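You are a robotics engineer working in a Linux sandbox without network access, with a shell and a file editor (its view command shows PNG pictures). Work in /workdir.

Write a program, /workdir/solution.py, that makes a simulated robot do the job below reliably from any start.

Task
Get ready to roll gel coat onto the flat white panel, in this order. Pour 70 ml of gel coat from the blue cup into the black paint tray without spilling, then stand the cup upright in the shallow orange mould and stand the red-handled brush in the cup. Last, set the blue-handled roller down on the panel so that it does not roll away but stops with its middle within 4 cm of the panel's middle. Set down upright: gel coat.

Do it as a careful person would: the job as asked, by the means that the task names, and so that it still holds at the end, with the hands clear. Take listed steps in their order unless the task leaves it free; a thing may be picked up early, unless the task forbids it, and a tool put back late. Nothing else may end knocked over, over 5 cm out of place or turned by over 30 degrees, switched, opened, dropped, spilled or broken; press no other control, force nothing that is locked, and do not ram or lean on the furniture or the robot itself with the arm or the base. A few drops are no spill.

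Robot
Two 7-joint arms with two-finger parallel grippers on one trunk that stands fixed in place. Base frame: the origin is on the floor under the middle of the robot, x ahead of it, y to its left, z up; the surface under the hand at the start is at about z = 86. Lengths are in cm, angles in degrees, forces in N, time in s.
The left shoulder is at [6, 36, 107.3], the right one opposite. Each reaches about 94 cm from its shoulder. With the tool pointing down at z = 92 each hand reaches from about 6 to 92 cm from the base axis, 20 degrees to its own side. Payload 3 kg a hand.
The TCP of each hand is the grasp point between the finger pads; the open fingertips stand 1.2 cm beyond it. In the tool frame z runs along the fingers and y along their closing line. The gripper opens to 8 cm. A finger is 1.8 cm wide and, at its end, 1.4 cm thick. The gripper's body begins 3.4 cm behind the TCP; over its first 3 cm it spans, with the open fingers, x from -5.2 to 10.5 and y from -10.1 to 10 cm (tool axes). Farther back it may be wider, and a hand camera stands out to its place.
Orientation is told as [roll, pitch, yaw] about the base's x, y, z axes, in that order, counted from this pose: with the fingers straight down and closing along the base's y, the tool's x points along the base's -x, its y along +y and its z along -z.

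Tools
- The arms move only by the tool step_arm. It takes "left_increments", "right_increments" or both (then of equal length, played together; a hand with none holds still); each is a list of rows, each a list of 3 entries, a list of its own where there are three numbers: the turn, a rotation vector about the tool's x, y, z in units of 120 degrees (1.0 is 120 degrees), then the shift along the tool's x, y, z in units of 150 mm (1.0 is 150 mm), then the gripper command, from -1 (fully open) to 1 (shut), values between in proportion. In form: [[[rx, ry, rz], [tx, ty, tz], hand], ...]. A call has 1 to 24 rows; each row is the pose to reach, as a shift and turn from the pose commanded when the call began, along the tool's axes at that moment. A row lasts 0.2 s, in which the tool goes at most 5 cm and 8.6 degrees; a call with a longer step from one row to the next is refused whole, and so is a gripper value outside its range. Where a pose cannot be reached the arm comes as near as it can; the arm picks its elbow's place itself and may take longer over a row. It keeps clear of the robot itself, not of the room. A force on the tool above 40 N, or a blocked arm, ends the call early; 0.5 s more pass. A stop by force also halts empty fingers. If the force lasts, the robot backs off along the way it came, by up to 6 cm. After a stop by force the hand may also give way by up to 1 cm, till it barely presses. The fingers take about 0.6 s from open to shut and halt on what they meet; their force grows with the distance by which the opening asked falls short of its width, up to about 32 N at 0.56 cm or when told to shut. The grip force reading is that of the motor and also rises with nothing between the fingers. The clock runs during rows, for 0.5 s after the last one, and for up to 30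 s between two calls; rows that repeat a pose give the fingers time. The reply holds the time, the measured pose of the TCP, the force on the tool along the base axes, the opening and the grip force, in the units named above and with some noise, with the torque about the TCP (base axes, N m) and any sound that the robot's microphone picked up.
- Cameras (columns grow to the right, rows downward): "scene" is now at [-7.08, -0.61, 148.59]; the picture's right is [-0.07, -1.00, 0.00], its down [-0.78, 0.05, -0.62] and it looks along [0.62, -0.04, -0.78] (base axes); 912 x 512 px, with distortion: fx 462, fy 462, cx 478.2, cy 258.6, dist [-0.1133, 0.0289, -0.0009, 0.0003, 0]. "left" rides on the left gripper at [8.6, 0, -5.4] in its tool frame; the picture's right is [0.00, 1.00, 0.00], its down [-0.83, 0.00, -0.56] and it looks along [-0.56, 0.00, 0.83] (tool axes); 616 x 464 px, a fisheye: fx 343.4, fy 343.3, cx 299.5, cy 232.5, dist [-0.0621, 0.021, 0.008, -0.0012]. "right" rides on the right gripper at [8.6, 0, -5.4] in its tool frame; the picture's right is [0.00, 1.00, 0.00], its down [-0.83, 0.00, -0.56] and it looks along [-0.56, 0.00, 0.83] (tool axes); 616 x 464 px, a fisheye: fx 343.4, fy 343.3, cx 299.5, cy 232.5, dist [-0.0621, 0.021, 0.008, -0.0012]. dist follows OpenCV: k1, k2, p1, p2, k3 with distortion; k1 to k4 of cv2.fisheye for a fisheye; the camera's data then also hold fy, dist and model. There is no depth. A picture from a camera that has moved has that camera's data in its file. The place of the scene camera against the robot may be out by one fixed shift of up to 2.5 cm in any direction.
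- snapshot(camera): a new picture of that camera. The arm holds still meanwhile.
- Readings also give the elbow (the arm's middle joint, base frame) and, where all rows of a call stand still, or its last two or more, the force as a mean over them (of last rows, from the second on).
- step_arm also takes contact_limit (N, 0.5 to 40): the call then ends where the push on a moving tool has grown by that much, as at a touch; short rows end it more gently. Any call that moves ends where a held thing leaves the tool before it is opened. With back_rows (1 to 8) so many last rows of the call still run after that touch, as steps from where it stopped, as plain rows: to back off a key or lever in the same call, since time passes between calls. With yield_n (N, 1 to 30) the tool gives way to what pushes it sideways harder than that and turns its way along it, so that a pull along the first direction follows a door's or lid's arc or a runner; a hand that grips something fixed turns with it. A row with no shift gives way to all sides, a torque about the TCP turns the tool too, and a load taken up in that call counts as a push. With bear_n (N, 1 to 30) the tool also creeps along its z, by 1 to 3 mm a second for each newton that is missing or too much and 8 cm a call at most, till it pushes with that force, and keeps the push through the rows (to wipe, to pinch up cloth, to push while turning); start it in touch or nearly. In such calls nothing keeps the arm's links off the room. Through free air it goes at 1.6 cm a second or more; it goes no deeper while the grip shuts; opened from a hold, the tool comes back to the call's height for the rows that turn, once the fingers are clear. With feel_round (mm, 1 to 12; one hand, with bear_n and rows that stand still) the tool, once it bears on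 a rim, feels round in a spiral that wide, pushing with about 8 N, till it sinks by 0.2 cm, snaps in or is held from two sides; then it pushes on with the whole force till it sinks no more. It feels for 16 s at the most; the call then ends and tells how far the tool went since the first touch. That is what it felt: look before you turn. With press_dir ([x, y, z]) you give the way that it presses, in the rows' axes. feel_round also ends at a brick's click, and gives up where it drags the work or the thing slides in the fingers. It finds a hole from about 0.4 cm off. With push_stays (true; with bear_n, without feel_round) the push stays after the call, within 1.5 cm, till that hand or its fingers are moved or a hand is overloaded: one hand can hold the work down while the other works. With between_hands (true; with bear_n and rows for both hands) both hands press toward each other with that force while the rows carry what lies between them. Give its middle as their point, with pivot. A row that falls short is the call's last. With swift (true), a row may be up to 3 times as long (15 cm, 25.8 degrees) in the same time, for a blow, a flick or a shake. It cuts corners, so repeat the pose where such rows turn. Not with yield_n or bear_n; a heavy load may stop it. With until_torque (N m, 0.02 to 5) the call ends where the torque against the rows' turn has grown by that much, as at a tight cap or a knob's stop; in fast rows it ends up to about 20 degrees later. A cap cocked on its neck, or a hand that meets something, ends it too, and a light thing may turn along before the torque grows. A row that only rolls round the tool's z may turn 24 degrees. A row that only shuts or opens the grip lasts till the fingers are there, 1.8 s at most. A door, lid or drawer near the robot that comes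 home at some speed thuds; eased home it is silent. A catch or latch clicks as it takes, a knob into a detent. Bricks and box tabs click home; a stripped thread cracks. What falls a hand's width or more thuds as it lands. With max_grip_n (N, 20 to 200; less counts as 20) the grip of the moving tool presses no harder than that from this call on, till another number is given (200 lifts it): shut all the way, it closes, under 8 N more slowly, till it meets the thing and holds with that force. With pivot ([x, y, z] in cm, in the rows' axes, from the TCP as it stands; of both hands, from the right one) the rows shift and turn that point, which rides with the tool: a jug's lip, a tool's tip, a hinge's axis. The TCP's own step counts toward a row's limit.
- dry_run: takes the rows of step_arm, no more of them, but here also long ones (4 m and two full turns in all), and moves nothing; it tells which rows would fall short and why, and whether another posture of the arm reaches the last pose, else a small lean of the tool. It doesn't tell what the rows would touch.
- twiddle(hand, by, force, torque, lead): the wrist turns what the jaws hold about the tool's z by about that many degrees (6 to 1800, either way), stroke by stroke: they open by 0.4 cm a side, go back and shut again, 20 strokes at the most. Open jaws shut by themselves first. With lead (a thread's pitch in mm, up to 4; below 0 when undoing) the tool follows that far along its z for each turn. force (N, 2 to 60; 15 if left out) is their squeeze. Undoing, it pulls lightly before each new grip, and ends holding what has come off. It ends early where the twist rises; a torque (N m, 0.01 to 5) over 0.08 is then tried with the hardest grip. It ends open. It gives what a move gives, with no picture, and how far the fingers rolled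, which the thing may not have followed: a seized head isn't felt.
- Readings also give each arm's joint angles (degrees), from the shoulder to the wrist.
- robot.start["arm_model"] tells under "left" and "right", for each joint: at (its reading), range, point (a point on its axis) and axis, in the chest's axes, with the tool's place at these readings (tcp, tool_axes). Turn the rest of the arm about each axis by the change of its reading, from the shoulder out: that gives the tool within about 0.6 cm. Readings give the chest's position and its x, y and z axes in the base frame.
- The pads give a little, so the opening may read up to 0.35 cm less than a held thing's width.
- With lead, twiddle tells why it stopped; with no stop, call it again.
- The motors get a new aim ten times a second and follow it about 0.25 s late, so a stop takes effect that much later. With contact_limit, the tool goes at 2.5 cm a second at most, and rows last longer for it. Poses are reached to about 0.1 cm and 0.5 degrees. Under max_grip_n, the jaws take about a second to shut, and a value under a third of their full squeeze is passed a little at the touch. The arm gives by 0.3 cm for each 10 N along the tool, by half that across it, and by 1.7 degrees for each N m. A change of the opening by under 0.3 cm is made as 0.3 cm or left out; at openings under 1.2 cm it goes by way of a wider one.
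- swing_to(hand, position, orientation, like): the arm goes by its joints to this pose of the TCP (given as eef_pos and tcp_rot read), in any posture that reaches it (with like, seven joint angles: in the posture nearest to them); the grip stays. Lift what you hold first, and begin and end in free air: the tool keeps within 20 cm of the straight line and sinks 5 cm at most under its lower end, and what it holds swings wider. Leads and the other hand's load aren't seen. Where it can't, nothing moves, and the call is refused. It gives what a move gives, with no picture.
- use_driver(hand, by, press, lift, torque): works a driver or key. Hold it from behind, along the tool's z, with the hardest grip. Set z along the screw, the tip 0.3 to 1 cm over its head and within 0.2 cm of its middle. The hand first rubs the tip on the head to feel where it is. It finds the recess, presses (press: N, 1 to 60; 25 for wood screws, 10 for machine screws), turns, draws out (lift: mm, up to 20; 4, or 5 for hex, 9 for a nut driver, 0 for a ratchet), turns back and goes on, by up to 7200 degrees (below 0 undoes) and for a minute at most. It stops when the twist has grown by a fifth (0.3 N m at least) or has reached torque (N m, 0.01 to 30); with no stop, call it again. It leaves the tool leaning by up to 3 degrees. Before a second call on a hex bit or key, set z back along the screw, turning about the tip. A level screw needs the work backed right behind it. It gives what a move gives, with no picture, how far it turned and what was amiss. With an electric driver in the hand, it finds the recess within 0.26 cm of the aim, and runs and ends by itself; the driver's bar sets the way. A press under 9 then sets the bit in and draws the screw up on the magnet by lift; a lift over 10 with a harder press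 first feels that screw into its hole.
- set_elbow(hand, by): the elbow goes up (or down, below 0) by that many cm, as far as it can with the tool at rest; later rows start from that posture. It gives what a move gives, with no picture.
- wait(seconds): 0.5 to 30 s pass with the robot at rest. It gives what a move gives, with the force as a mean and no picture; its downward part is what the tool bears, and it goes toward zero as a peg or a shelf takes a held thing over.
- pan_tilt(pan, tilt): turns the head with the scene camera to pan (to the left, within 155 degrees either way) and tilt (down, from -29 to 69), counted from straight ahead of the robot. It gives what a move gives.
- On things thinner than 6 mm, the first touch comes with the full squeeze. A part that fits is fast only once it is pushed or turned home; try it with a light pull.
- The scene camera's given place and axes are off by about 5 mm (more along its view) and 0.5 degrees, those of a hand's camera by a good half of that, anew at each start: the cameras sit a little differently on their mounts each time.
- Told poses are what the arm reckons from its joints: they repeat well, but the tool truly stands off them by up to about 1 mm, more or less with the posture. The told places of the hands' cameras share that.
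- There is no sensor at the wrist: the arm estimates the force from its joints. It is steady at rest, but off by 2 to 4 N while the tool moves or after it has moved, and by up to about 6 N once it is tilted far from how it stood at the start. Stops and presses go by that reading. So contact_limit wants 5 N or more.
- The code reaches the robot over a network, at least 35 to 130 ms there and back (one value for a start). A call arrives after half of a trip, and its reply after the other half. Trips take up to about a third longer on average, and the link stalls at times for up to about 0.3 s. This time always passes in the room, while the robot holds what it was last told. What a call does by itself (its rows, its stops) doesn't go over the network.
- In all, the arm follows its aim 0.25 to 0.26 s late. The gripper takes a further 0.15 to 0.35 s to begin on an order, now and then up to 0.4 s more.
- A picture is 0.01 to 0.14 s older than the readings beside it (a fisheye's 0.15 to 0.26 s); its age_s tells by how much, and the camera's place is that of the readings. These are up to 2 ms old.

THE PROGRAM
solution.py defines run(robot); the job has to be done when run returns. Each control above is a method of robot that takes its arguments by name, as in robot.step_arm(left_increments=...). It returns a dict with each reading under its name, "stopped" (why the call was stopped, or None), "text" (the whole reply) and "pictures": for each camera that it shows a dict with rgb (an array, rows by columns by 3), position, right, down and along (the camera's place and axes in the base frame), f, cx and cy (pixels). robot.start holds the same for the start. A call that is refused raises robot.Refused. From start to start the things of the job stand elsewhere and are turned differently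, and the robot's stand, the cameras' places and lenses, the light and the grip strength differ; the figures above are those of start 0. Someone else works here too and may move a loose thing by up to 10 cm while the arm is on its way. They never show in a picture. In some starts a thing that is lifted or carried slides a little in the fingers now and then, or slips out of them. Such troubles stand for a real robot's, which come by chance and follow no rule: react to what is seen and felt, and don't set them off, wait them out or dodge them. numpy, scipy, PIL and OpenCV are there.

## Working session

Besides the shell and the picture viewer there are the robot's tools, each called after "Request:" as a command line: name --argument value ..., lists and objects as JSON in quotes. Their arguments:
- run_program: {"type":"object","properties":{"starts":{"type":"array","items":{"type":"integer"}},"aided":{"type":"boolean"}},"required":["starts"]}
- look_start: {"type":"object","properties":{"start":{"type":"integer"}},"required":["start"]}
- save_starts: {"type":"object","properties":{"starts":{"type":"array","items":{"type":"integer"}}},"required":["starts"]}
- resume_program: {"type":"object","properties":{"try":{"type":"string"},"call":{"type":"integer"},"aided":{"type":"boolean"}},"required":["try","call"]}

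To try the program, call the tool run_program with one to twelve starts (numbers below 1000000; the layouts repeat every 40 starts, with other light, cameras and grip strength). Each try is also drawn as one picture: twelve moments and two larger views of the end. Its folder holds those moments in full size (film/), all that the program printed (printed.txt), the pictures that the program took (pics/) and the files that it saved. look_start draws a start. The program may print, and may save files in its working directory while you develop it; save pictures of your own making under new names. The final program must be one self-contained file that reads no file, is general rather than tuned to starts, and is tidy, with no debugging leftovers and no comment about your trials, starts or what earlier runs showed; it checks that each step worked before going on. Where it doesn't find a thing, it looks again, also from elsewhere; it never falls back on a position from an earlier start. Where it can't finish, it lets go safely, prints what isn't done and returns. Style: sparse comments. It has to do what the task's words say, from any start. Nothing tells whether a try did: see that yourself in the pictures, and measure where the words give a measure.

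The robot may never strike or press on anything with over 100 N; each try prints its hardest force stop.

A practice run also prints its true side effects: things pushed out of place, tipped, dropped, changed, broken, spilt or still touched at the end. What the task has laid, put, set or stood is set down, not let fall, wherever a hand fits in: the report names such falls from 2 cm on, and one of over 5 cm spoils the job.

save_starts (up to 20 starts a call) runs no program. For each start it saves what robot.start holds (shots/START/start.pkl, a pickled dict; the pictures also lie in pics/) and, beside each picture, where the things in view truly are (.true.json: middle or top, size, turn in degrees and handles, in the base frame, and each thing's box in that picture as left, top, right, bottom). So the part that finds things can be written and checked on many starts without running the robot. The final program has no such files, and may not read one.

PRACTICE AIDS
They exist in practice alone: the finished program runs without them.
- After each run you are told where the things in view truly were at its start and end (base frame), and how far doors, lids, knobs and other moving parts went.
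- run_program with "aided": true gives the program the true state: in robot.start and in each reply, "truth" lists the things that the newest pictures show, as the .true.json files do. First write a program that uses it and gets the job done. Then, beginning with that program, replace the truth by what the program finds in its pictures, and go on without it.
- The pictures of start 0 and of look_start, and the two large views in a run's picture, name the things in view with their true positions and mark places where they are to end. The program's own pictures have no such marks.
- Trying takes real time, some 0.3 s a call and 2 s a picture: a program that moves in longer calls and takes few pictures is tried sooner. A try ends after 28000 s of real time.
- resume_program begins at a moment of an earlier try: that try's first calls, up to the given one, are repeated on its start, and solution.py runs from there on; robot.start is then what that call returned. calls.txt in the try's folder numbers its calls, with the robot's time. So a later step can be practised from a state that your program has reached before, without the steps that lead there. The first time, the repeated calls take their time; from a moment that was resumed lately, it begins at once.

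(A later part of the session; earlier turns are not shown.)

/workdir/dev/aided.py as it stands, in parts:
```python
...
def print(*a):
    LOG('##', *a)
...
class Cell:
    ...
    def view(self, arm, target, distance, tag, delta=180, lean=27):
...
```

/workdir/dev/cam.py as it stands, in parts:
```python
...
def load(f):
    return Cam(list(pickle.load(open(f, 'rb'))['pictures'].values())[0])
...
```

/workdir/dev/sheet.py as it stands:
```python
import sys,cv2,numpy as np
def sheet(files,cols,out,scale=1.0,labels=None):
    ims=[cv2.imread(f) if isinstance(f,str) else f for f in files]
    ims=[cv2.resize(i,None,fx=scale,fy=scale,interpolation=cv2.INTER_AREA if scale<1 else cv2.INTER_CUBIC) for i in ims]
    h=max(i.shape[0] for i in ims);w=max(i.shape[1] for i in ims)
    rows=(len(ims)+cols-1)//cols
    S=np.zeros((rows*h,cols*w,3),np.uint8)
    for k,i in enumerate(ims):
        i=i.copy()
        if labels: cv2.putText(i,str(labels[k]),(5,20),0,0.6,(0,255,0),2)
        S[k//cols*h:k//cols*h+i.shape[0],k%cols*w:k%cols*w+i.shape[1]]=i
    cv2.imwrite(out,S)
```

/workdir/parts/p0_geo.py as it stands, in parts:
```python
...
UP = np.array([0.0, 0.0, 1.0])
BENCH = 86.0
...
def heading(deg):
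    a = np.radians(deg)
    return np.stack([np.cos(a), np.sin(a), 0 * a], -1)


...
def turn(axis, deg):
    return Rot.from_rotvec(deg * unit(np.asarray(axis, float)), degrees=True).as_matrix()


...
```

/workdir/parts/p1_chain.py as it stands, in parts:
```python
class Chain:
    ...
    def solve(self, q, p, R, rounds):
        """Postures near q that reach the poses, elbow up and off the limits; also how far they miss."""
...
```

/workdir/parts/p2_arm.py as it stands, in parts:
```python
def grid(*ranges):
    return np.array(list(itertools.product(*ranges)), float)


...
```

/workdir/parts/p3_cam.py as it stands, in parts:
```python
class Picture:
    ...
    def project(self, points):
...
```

View /workdir/dev/a.png

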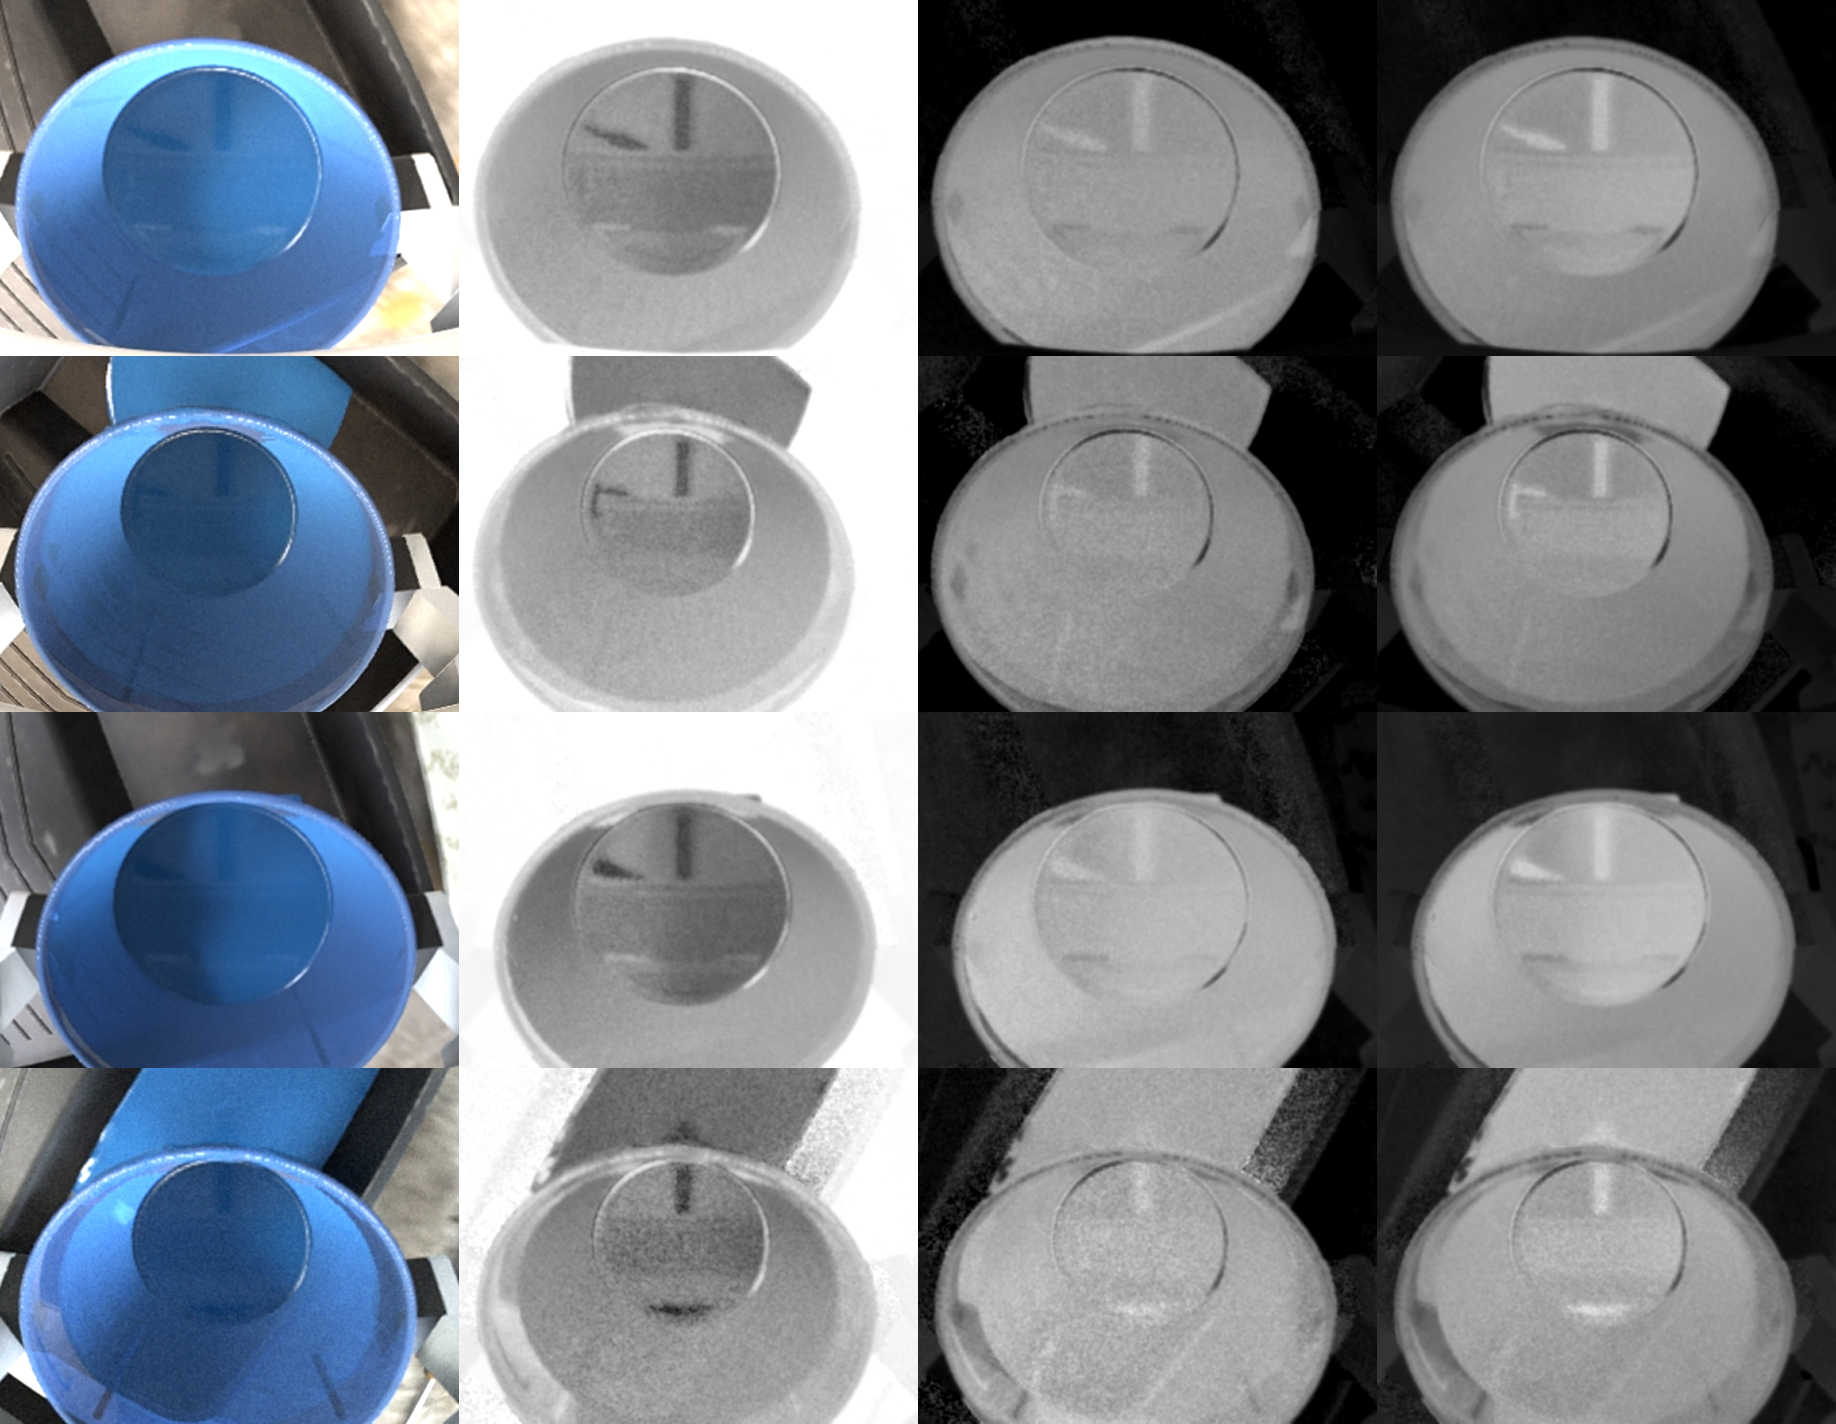

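```bash
cd /workdir; cat > dev/data.py <<'E'
import glob,pickle,json,re,os
exec(''.join(open(f'/workdir/parts/{n}.py').read() for n in ('p0_geo','p1_chain','p2_arm','p3_cam')))
np.set_printoptions(suppress=True,linewidth=200,precision=2)
def LOG(*a): pass
NAMES={'gel coat cup':'cup','paint tray':'tray','hatch mould':'mould','laminating brush':'brush','resin roller':'roller','fibreglass panel':'panel'}
def tr(lst): return {NAMES[t['name']]:t for t in lst if t['name'] in NAMES}
def loadp(f):
    r=pickle.load(open(f,'rb')); k,d=list(r['pictures'].items())[0]
    p=Picture(d); p.truth=tr(r.get('truth',[])); p.state=r.get('state'); p.side=k; p.file=f; return p
def get(D,tag,k=-1):
    fs=sorted(f for f in glob.glob(f'{D}/*{tag}.pkl') if re.fullmatch(r'(\d+_)?'+tag+'.pkl',os.path.basename(f)))
    return loadp(fs[k]) if fs else None
def shot(s,cam='scene'):
    r=pickle.load(open(f'/workdir/shots/{s}/start.pkl','rb')); p=Picture(r['pictures'][cam])
    p.truth=tr(json.load(open(f'/workdir/shots/{s}/pics/000_{cam}.true.json'))['things']); p.side=cam; p.file=f'shot{s}'; p.state=r; return p
def tcp(p):
    s=p.state; return np.array(s[p.side+'_eef_pos']),Rot.from_euler('xyz',s[p.side+'_tcp_rot'],degrees=True).as_matrix()@np.diag([-1.,1,-1])
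RUNS=sorted(glob.glob('/workdir/runs/01[01]_start*'))
E
cat > dev/t_col.py <<'E'
exec(open('dev/data.py').read())
spots={'cup':('cup',grid((-1.5,0,1.5),(-1.5,0,1.5),(9,))),'tray':('tray',grid(np.arange(-12,13,3),(-9,-3,3,9),(4,))),'mould':('mould',grid((-7,0,7),(-4,0,4),(1,))),'flange':('mould',grid((-10,-5,0,5,10),(-9.6,9.6),(2.6,))),
'panel':('panel',grid((-5,0,5),(-7,-3,3,7),(1.2,))),'handle':('brush',grid((-8,-6,-1,0,1),(0,),(1.3,))),'ferrule':('brush',grid((3,4,5),(-1,0,1),(1.6,))),'bristle':('brush',grid((7,8.5,10),(-1,0,1),(1.5,))),'roller':('roller',grid(np.arange(-11,-3),(-.45,),(1.8,))),'drum':('roller',grid((12.2,),np.arange(-3,4),(1.8,))),'bench':('brush',grid(np.arange(-9,10,3),(-4.5,4.5),(0,)))}
for kind,pics in (('scene',[shot(s) for s in range(20)]),('hand',[get(D,t) for D in RUNS for t in ('cal0','cal1','cal2','mould','tray','rcal0','rcal1','panel')])):
    print(kind,'  log(R/G), log(B/G), log(lum/median): percentiles 5 25 50 75 95')
    S={k:[] for k in spots}; med=[]
    for p in pics:
        im=cv2.GaussianBlur(p.rgb.astype(np.float32),(0,0),0.8)+5; m=np.median(im[:300].mean(-1)); med.append(m)
        for k,(n,P) in spots.items():
            if n not in p.truth or (n in('cup','brush') and p.truth[n]['foot_top_z'][0]>86.2): continue
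            t=p.truth[n]; uv=p.project(P@turn(UP,t['yaw']).T+[*t['centre'][:2],86]).round().astype(int)
            ok=(uv[:,0]>20)&(uv[:,0]<im.shape[1]-20)&(uv[:,1]>0)&(uv[:,1]<(300 if kind=='hand' else 500))
            c=im[uv[ok,1],uv[ok,0]]; S[k]+=list(np.c_[np.log(c[:,0]/c[:,1]),np.log(c[:,2]/c[:,1]),np.log(c.mean(1)/m)])
    for k,v in S.items(): print('%8s'%k,*[np.percentile(np.array(v)[:,i],[5,25,50,75,95]) for i in range(3)])
    print('median lum',np.percentile(med,[0,25,50,75,100]))
E
python dev/t_col.py
```

```text
scene   log(R/G), log(B/G), log(lum/median): percentiles 5 25 50 75 95
     cup [-0.62 -0.41 -0.34 -0.3  -0.23] [0.29 0.34 0.37 0.39 0.45] [-0.19 -0.07 -0.01  0.06  0.13]
    tray [-0.01  0.03  0.05  0.07  0.11] [-0.13 -0.08 -0.05 -0.01  0.04] [-1.07 -0.81 -0.69 -0.56 -0.38]
   mould [0.44 0.48 0.5  0.54 0.57] [-0.94 -0.88 -0.82 -0.75 -0.63] [-0.02  0.07  0.11  0.14  0.19]
  flange [0.13 0.2  0.26 0.36 0.57] [-0.92 -0.5  -0.39 -0.31 -0.23] [-0.66 -0.02  0.11  0.2   0.28]
   panel [-0.02 -0.    0.01  0.03  0.08] [-0.16 -0.11 -0.07 -0.05 -0.01] [-0.7   0.34  0.47  0.54  0.64]
  handle [0.08 0.34 0.45 0.55 0.66] [-0.2  -0.16 -0.13 -0.09 -0.04] [-0.36  0.04  0.16  0.24  0.34]
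 ferrule [-0.02  0.    0.03  0.08  0.13] [-0.19 -0.12 -0.08 -0.05 -0.01] [-0.45 -0.31 -0.23 -0.16  0.17]
 bristle [0.05 0.09 0.11 0.14 0.17] [-0.23 -0.19 -0.16 -0.12 -0.06] [-1.11 -0.88 -0.66 -0.53 -0.26]
  roller [-0.46 -0.38 -0.28 -0.18 -0.03] [0.11 0.27 0.35 0.42 0.5 ] [-0.77 -0.45 -0.15  0.08  0.25]
    drum [-0.04 -0.01  0.02  0.07  0.12] [-0.2  -0.12 -0.07 -0.02  0.03] [-0.82 -0.55 -0.28 -0.09  0.23]
   bench [0.01 0.05 0.07 0.09 0.18] [-0.19 -0.15 -0.12 -0.07 -0.  ] [-0.62  0.08  0.21  0.3   0.41]
median lum [ 99.36 106.72 116.77 120.76 139.25]
hand   log(R/G), log(B/G), log(lum/median): percentiles 5 25 50 75 95
     cup [-0.73 -0.65 -0.59 -0.39 -0.13] [0.17 0.34 0.37 0.4  0.44] [-0.81 -0.43 -0.26 -0.1   0.28]
    tray [-0.58  0.    0.04  0.08  0.13] [-0.13 -0.09 -0.05 -0.01  0.33] [-1.18 -0.68 -0.44 -0.22  0.03]
   mould [0.45 0.49 0.52 0.55 0.61] [-0.98 -0.89 -0.83 -0.77 -0.69] [-0.12 -0.04  0.    0.05  0.13]
  flange [0.11 0.21 0.27 0.3  0.35] [-0.49 -0.44 -0.39 -0.33 -0.22] [-0.03  0.06  0.11  0.18  0.24]
   panel [-0.05 -0.02  0.01  0.04  0.08] [-0.15 -0.1  -0.07 -0.05 -0.03] [0.39 0.52 0.63 0.77 0.97]
  handle [0.07 0.24 0.45 0.56 0.65] [-0.21 -0.17 -0.15 -0.07 -0.01] [-0.06  0.07  0.19  0.49  0.68]
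 ferrule [-0.01  0.02  0.05  0.08  0.12] [-0.17 -0.13 -0.08 -0.02 -0.  ] [-0.31  0.08  0.43  0.69  0.98]
 bristle [0.04 0.08 0.12 0.14 0.17] [-0.21 -0.17 -0.15 -0.12 -0.06] [-1.15 -0.8  -0.63 -0.45 -0.12]
  roller [-0.48 -0.41 -0.35 -0.3  -0.11] [0.28 0.36 0.41 0.47 0.51] [-0.57 -0.32 -0.24 -0.08  0.13]
    drum [-0.08 -0.04 -0.02  0.05  0.11] [-0.23 -0.1  -0.03 -0.01  0.03] [-0.72 -0.27 -0.07  0.13  0.52]
   bench [0.02 0.06 0.09 0.11 0.13] [-0.18 -0.15 -0.13 -0.1  -0.04] [-0.12  0.08  0.16  0.27  0.57]
median lum [ 77.38  96.61 119.27 132.55 163.24]
```

```bash
cd /workdir; cat > dev/t_ortho.py <<'E'
exec(open('dev/data.py').read())
import sys; sys.path.insert(0,'dev')
from sheet import sheet
def ortho(p,n,hx,hy,z,res):
    t=p.truth[n]; u,v=np.meshgrid(np.arange(-hx,hx,res),np.arange(hy,-hy,-res))
    P=np.stack([u,v,0*u],-1)@turn(UP,t['yaw']).T+[*t['centre'][:2],86+z]; uv=p.project(P).astype(np.float32)
    im=cv2.remap(p.rgb[:,:,::-1].copy(),uv[...,0],uv[...,1],cv2.INTER_CUBIC)
    for x in range(-int(hx),int(hx)+1):
        for y in range(-int(hy),int(hy)+1):
            if x%5==0 or y==0: cv2.circle(im,(round((x+hx)/res),round((hy-y)/res)),1,(0,255,0),-1)
    return im
ims=[ortho(get('runs/'+D,'brush_pre'),'brush',13,4,0.9,0.03) for D in ('011_start0','011_start6','011_start14','010_start2')]
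ims+=[ortho(get('runs/'+D,t),'roller',14,7,1.2,0.0323) for D,t in (('011_start0','rcal0'),('011_start6','rcal1'),('011_start1','rcal0'),('011_start18','rcal0'))]
A=np.vstack([np.hstack(ims[0:2]),np.hstack(ims[2:4])]); B=np.vstack([np.hstack(ims[4:6]),np.hstack(ims[6:8])])
w=min(A.shape[1],B.shape[1]); cv2.imwrite('dev/a.png',np.vstack([A[:,:w],B[:,:w]]))
E
python dev/t_ortho.py
```

```text
(no output)
```

View /workdir/dev/a.png

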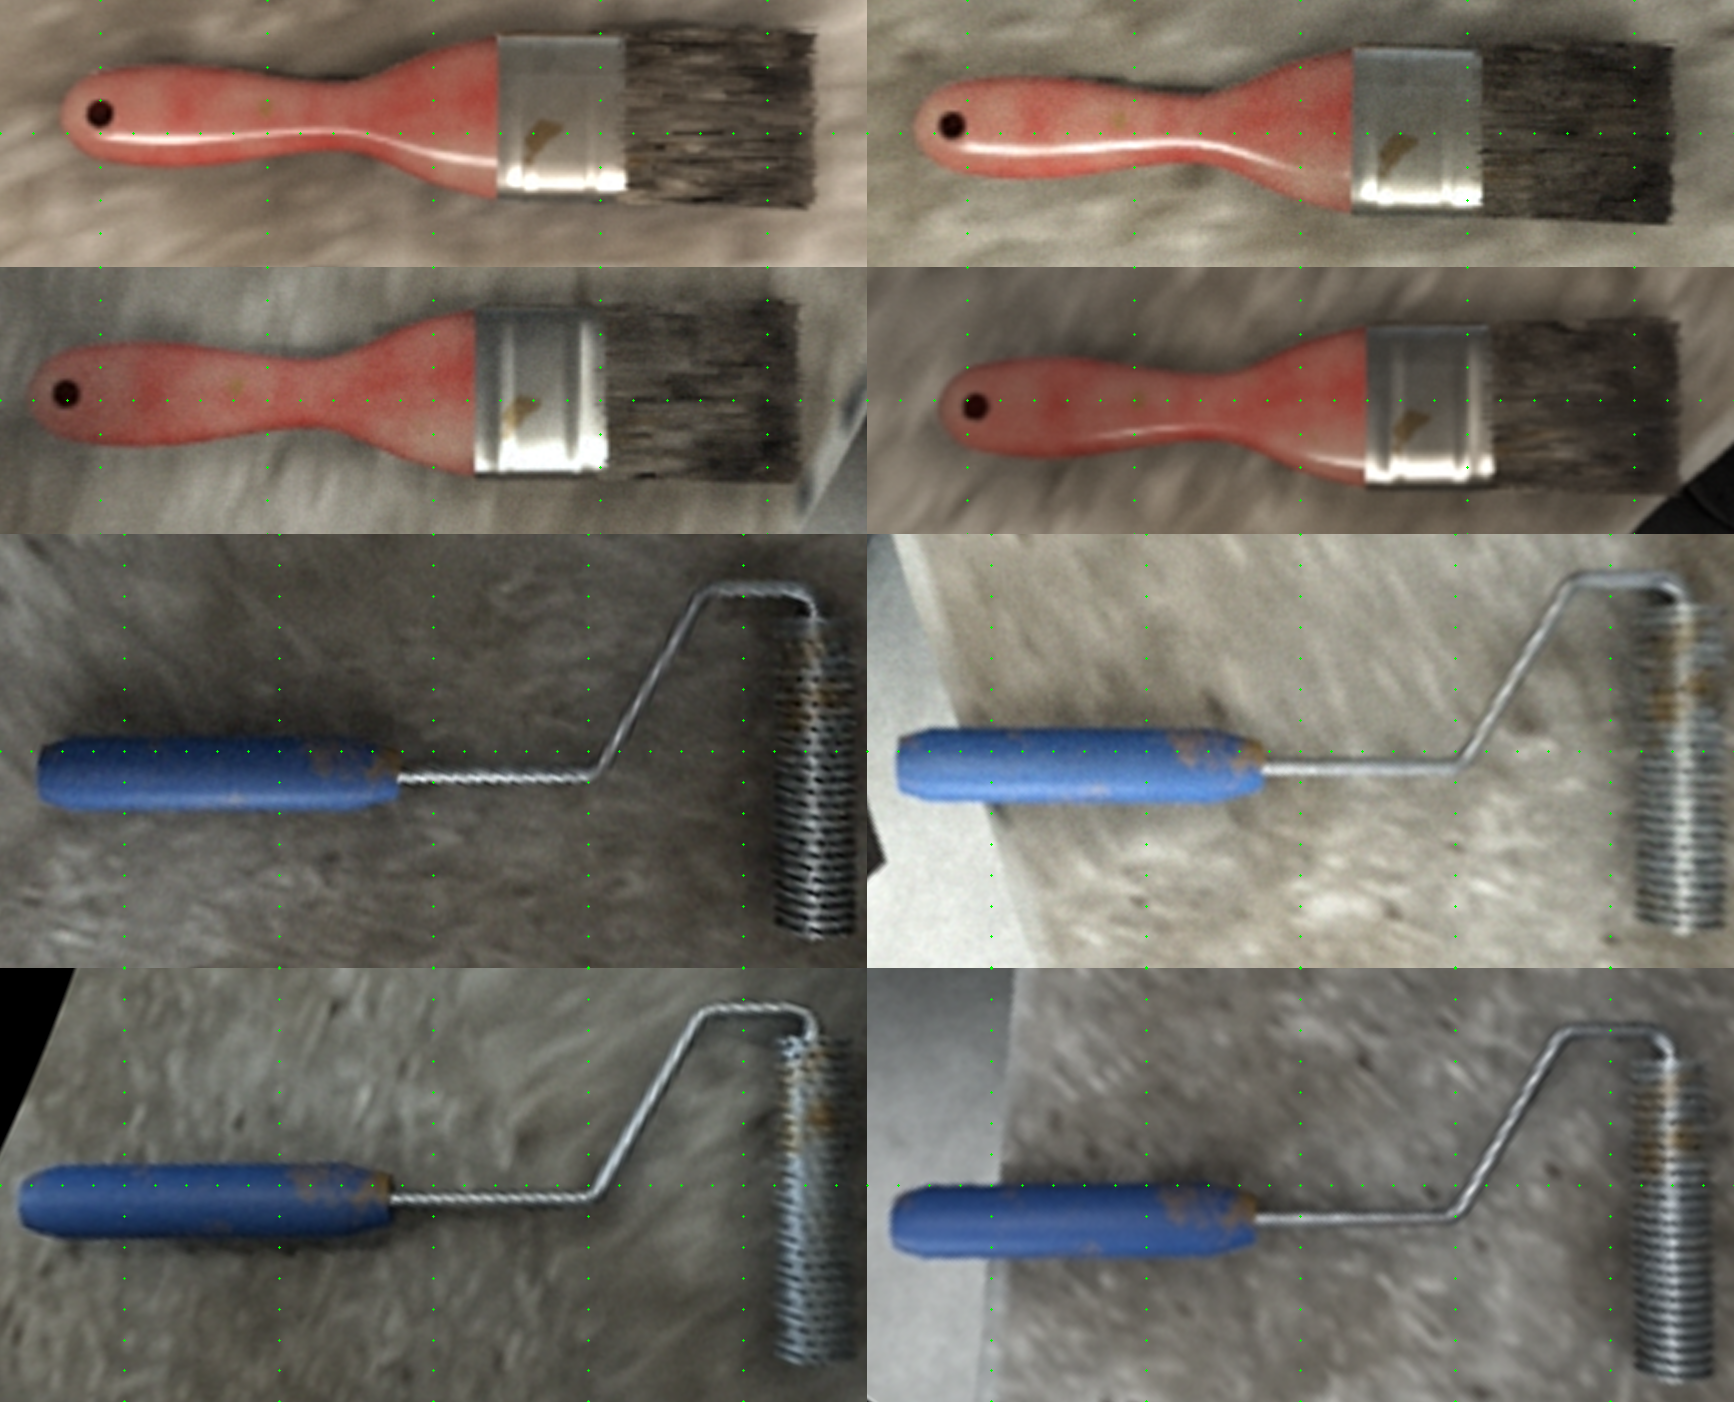

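```bash
cd /workdir; cat > parts/p3_cam.py <<'E'


def blur(image, sigma):
    return cv2.GaussianBlur(image, (0, 0), sigma)


def ramp(x, zero, one):
    return np.clip((x - zero) / (one - zero), 0, 1)


class Picture:
    def __init__(self, data):
        self.rgb = np.asarray(data['rgb'], np.float32)
        self.p = np.array(data['position'], float)
        u, _, vt = np.linalg.svd(np.array([data['right'], data['down'], data['along']], float).T)
        self.R = u @ vt
        self.f = np.array([data['f'], data.get('fy', data['f'])], float)
        self.c = np.array([data['cx'], data['cy']], float)
        self.k = np.array(data['dist'], float)
        self.fisheye = data['model'] == 'fisheye'
        self.clear = np.ones(self.rgb.shape[:2], np.float32)
        if self.fisheye:
            v, u = np.indices(self.clear.shape)
            self.clear[(v > 448 - 0.00062 * (u - 300) ** 2) | (np.hypot(u - self.c[0], v - self.c[1]) > 335)] = 0
        logs = np.log(blur(self.rgb, 0.6) + 5)
        chroma = logs[..., [0, 2]] - logs[..., 1:2]
        a, b = np.moveaxis(chroma - np.median(chroma[(abs(chroma) < 0.3).all(-1) & (self.clear > 0)], axis=0), -1, 0)
        self.maps = {'light': logs.mean(-1), 'blue': ramp(b - a, 0.15, 0.6), 'red': ramp(a + np.minimum(b, 0) * 1.2, 0.04, 0.22),
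                     'brown': ramp(np.minimum(-b, 2 * a), 0.1, 0.25), 'orange': ramp(np.minimum(-b, 1.6 * a), 0.35, 0.6)}

    def remounted(self, mount):
        other = copy.copy(self)
        other.p, other.R = self.p + self.R @ mount[:3], self.R @ Rot.from_rotvec(mount[3:], degrees=True).as_matrix()
        return other

    def project(self, points):
        q, k = (points - self.p) @ self.R, self.k
        if self.fisheye:
            r = np.hypot(q[..., 0], q[..., 1]) + 1e-9
            t = np.minimum(np.arctan2(r, q[..., 2]), 1.5)
            uv = q[..., :2] * (t * np.polyval(np.r_[k[::-1], 1], t * t) / r)[..., None]
        else:
            x, y = np.moveaxis(np.clip(q[..., :2] / np.maximum(q[..., 2:], 1e-3), -1.6, 1.6), -1, 0)
            r2 = x * x + y * y
            g = 1 + r2 * (k[0] + r2 * (k[1] + r2 * k[4]))
            uv = np.stack([x * g + 2 * k[2] * x * y + k[3] * (r2 + 2 * x * x),
                           y * g + 2 * k[3] * x * y + k[2] * (r2 + 2 * y * y)], -1)
        return uv * self.f + self.c

    def on_plane(self, uv, z):
        K = np.array([[self.f[0], 0, self.c[0]], [0, self.f[1], self.c[1]], [0, 0, 1]])
        undistort = cv2.fisheye.undistortPoints if self.fisheye else cv2.undistortPoints
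        n = undistort(np.asarray(uv, float).reshape(-1, 1, 2), K, self.k).reshape(-1, 2)
        d = np.c_[n, np.ones(len(n))] @ self.R.T
        return self.p + d * ((z - self.p[2]) / d[:, 2:])

    def hide(self, points, margin=6):
        """Leaves out of account the part of the picture that these points span."""
        hull = cv2.convexHull(self.project(points).round().astype(np.int32))
        cv2.fillConvexPoly(self.clear, hull, 0)
        cv2.polylines(self.clear, [hull], True, 0, 2 * margin)

    def plan(self, name, centre, half, res, yaw=0.0):
        """A map as seen from above on the level plane through centre, and where that plane is in view."""
        u, v = np.meshgrid(*(np.arange(-round(h / res), round(h / res) + 1) * res for h in np.broadcast_to(half, 2)))
        uv = self.project(centre + u[..., None] * heading(yaw) + v[..., None] * heading(yaw + 90)).astype(np.float32)
        seen = (cv2.remap(self.clear, uv, None, cv2.INTER_NEAREST) > 0).astype(np.float32)
        source = self.maps['light' if name in ('dark', 'fine') else name]
        pixels = res * self.f[0] / np.linalg.norm(centre - self.p)
        image = cv2.remap(blur(source, 0.4 * pixels) if pixels > 1.5 else source, uv, None, cv2.INTER_LINEAR) * seen

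        def detail(size):
            return (image - blur(image, size / res) / (blur(seen, size / res) + 1e-4)) * seen

        if name == 'light':
            image = np.clip(detail(3.0) / 0.2, -1, 1) / 2
        elif name == 'dark':
            image = np.clip(detail(3.0) / -0.3, -1, 1) / 2
        elif name == 'fine':
            image = detail(0.6)
        return image, seen


def robust_fit(residual, x, scale, rounds=6):
    """Gauss-Newton with Cauchy weights; residual(x) gives the measured misfits and the priors' misfits."""
    for _ in range(rounds):
        misfit, prior = residual(x)
        r = np.r_[misfit, prior]
        J = np.stack([(np.concatenate(residual(x + 1e-4 * d)) - r) / 1e-4 for d in np.eye(len(x))], 1)
        w = np.r_[1 / (1 + (misfit / scale) ** 2), np.ones(len(prior))]
        x = x - np.linalg.solve(J.T @ (J * w[:, None]) + 1e-9 * np.eye(len(x)), J.T @ (w * r))
    return x


def bench_matches(a, b, centre, half=30.0, res=0.1, size=16, reach=18):
    """Pixels of two pictures that show the same grain of the bench top."""
    (A, seen_a), (B, seen_b) = (picture.plan('fine', centre, half, res) for picture in (a, b))
    A, B, m = blur(A, 1.2), blur(B, 1.2), size + reach
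    seen = cv2.erode(seen_a * seen_b, np.ones((2 * size + 9,) * 2, np.uint8))
    pairs = []
    for i, j in itertools.product(range(m, len(A) - m, 15), repeat=2):
        if seen[i, j]:
            s = cv2.matchTemplate(B[i - m:i + m + 1, j - m:j + m + 1], A[i - size:i + size + 1, j - size:j + size + 1],
                                  cv2.TM_CCOEFF_NORMED)
            v, u = np.unravel_index(s.argmax(), s.shape)
            if s[v, u] > 0.75 and 0 < min(u, v) and max(u, v) < 2 * reach:
                top = s[v - 1:v + 2, u - 1:u + 2]
                slope = np.array([top[1, 2] - top[1, 0], top[2, 1] - top[0, 1]]) / 2
                cross = (top[0, 0] + top[2, 2] - top[0, 2] - top[2, 0]) / 4
                bend = np.array([[top[1] @ [1, -2, 1], cross], [cross, top[:, 1] @ [1, -2, 1]]])
                if np.linalg.eigvalsh(bend).max() < -0.015:
                    pairs.append([[j, i], np.array([j + u, i + v]) - reach - np.linalg.solve(bend, slope)])
    spots = centre + np.pad(np.reshape(pairs, (-1, 2, 2)) * res - half, ((0, 0), (0, 0), (0, 1)))
    return a.project(spots[:, 0]), b.project(spots[:, 1])


def camera_mount(pictures, centre):
    """The shift and turn of a hand's camera that make the bench top agree in its pictures, or None."""
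    links = [(a, b, *bench_matches(a, b, centre)) for a, b in itertools.combinations(pictures, 2)]
    links = [link for link in links if len(link[2]) > 8]

    def residual(mount):
        return np.concatenate([(a.remounted(mount).on_plane(u, BENCH) - b.remounted(mount).on_plane(v, BENCH))[:, :2].ravel()
                               for a, b, u, v in links]), 0.2 * mount

    if len(links) < 2:
        return None
    mount = np.zeros(6)
    for scale in (0.5, 0.15, 0.04):
        mount = robust_fit(residual, mount, scale)
    LOG('mount', mount.round(2), [len(l[2]) for l in links], np.median(abs(residual(mount)[0])).round(3))
    return mount if (abs(residual(mount)[0]) < 0.08).sum() > 80 and abs(mount).max() < 1.5 else None
E
cat >> dev/data.py <<'E'
def mask(p):
    if p.side!='scene' and p.state:
        P,R=tcp(p); w=p.state[p.side+'_gripper_width']/2
        for s in (-1,1): p.hide(P+(grid((-1,1),(w,w+1.5),(1.2,-0.8)).tolist()+grid((-1.3,1.3),(w+0.5,w+3.6),(-3.4,)).tolist())*np.array([1,s,1])@R.T,10)
    return p
_get=get
def get(D,tag,k=-1):
    p=_get(D,tag,k); return p and mask(p)
E
cat > dev/t_cal.py <<'E'
exec(open('dev/data.py').read())
import time
def LOG(*a): print(*a)
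M={}
for D in RUNS:
    for side,tags,n in (('left',('cal0','cal1','cal2'),'cup'),('right',('rcal0','rcal1','rcal2'),'roller')):
        ps=[get(D,t) for t in tags]; c=np.r_[ps[0].truth[n]['centre'][:2],86]; t=time.time()
        print(D[-8:],side,end=' '); M[D,side]=camera_mount(ps,c)
        if side=='left': print('       more   ',end=''); camera_mount(ps+[get(D,t) for t in ('mould','tray','brush')],c)
for s in (0,3,9):
    D=f'/workdir/runs/009_start{s}'; ps=[get(D,t) for t in ('c0','c1','c2','pre0')]; print(D[-8:],end=' '); M[D,'left']=camera_mount(ps,np.r_[ps[2].p[:2],86])
print(time.time()-t)
pickle.dump(M,open('dev/mounts.pkl','wb'))
p=get(RUNS[0],'brush_pre'); q=get(RUNS[0],'cal0')
cv2.imwrite('dev/a.png',np.hstack([x.rgb[:,:,::-1]*(0.5+0.5*x.clear[...,None]) for x in (p,q)]))
E
python dev/t_cal.py
```

```text
0_start2 left mount [-0.31  0.42 -0.04 -0.14  0.33 -0.13] [336, 286, 255] 0.031
       more   mount [-0.19  0.57 -0.3  -0.09  0.12 -0.12] [336, 286, 259, 82, 340, 255, 178, 70, 218, 161, 47, 203, 68, 230, 69] 0.046
0_start2 right mount [-0.01 -0.01 -0.06 -0.23 -0.46  1.7 ] [554, 590, 440] 0.03
1_start0 left mount [ 0.48  0.62  0.37  0.38 -0.14  0.63] [274, 311, 204] 0.055
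       more   mount [ 0.66  0.53  0.07  0.05 -0.24  0.1 ] [274, 311, 237, 94, 115, 204, 223, 127, 110, 188, 97, 78, 52, 116, 41] 0.078
1_start0 right mount [ 0.04  0.2  -0.1   0.04  0.07  0.66] [527, 594, 448] 0.022
1_start1 left mount [ 0.18 -0.37  0.48 -0.33 -0.44  1.45] [310, 302, 237] 0.03
       more   mount [ 0.25 -0.61  0.25 -0.9  -0.14  0.05] [310, 302, 256, 113, 241, 237, 161, 108, 207, 175, 103, 153, 70, 194, 73] 0.109
1_start1 right mount [-0.22 -0.32  0.9  -0.14 -0.42  2.05] [511, 473, 550] 0.03
_start14 left mount [ 0.26 -0.32  0.84  0.02  0.04  0.05] [277, 355, 221] 0.026
       more   mount [ 0.37 -0.27  0.54  0.01 -0.1  -0.05] [277, 355, 301, 113, 291, 221, 207, 98, 228, 249, 89, 225, 87, 207, 129] 0.038
_start14 right mount [ 0.11  0.14  0.69  0.1  -0.21 -0.08] [362, 272, 290] 0.023
_start18 left mount [ 0.03 -0.49  0.38 -0.36  0.35  1.04] [316, 336, 249] 0.041
       more   mount [-0.02 -0.09  0.19  0.22  0.53  0.31] [316, 336, 282, 145, 193, 249, 239, 130, 185, 223, 115, 144, 99, 156, 98] 0.083
_start18 right mount [ 0.13  0.14  0.02 -0.67 -0.2   1.08] [569, 441, 455] 0.023
1_start4 left mount [ 0.46 -0.23 -0.08 -0.05 -0.41  1.09] [486, 356, 254] 0.023
       more   mount [ 0.4  -0.24 -0.12 -0.12 -0.09  0.01] [486, 356, 369, 138, 380, 254, 378, 234, 384, 255, 72, 279, 107, 255, 199] 0.077
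1_start4 right mount [ 0.19  0.21  0.28  0.1  -0.18  0.05] [521, 481, 449] 0.022
1_start6 left mount [ 0.13  0.34 -0.38  0.28 -0.22  0.48] [334, 377, 239] 0.029
       more   mount [ 0.12  0.28 -0.48  0.13 -0.06  0.09] [334, 377, 257, 125, 158, 239, 233, 91, 165, 208, 77, 145, 37, 122, 68] 0.056
1_start6 right mount [ 0.2  -0.04  0.35 -0.11 -0.34  0.14] [482, 378, 403] 0.041
9_start0 mount [ 0.3   0.33  0.19 -0.16  0.34 -0.75] [278, 295, 162, 210, 132, 241] 0.044
9_start3 mount [ 0.43 -0.08 -0.3  -0.57 -0.4  -3.78] [261, 280, 148, 230, 128, 209] 0.161
9_start9 mount [-0.19 -0.05  0.05  0.03 -0.3   0.71] [332, 435, 321, 269, 220, 367] 0.056
3.3094284534454346[ WARN:0@26.058] global loadsave.cpp:1063 imwrite_ Unsupported depth image for selected encoder is fallbacked to CV_8U.
```

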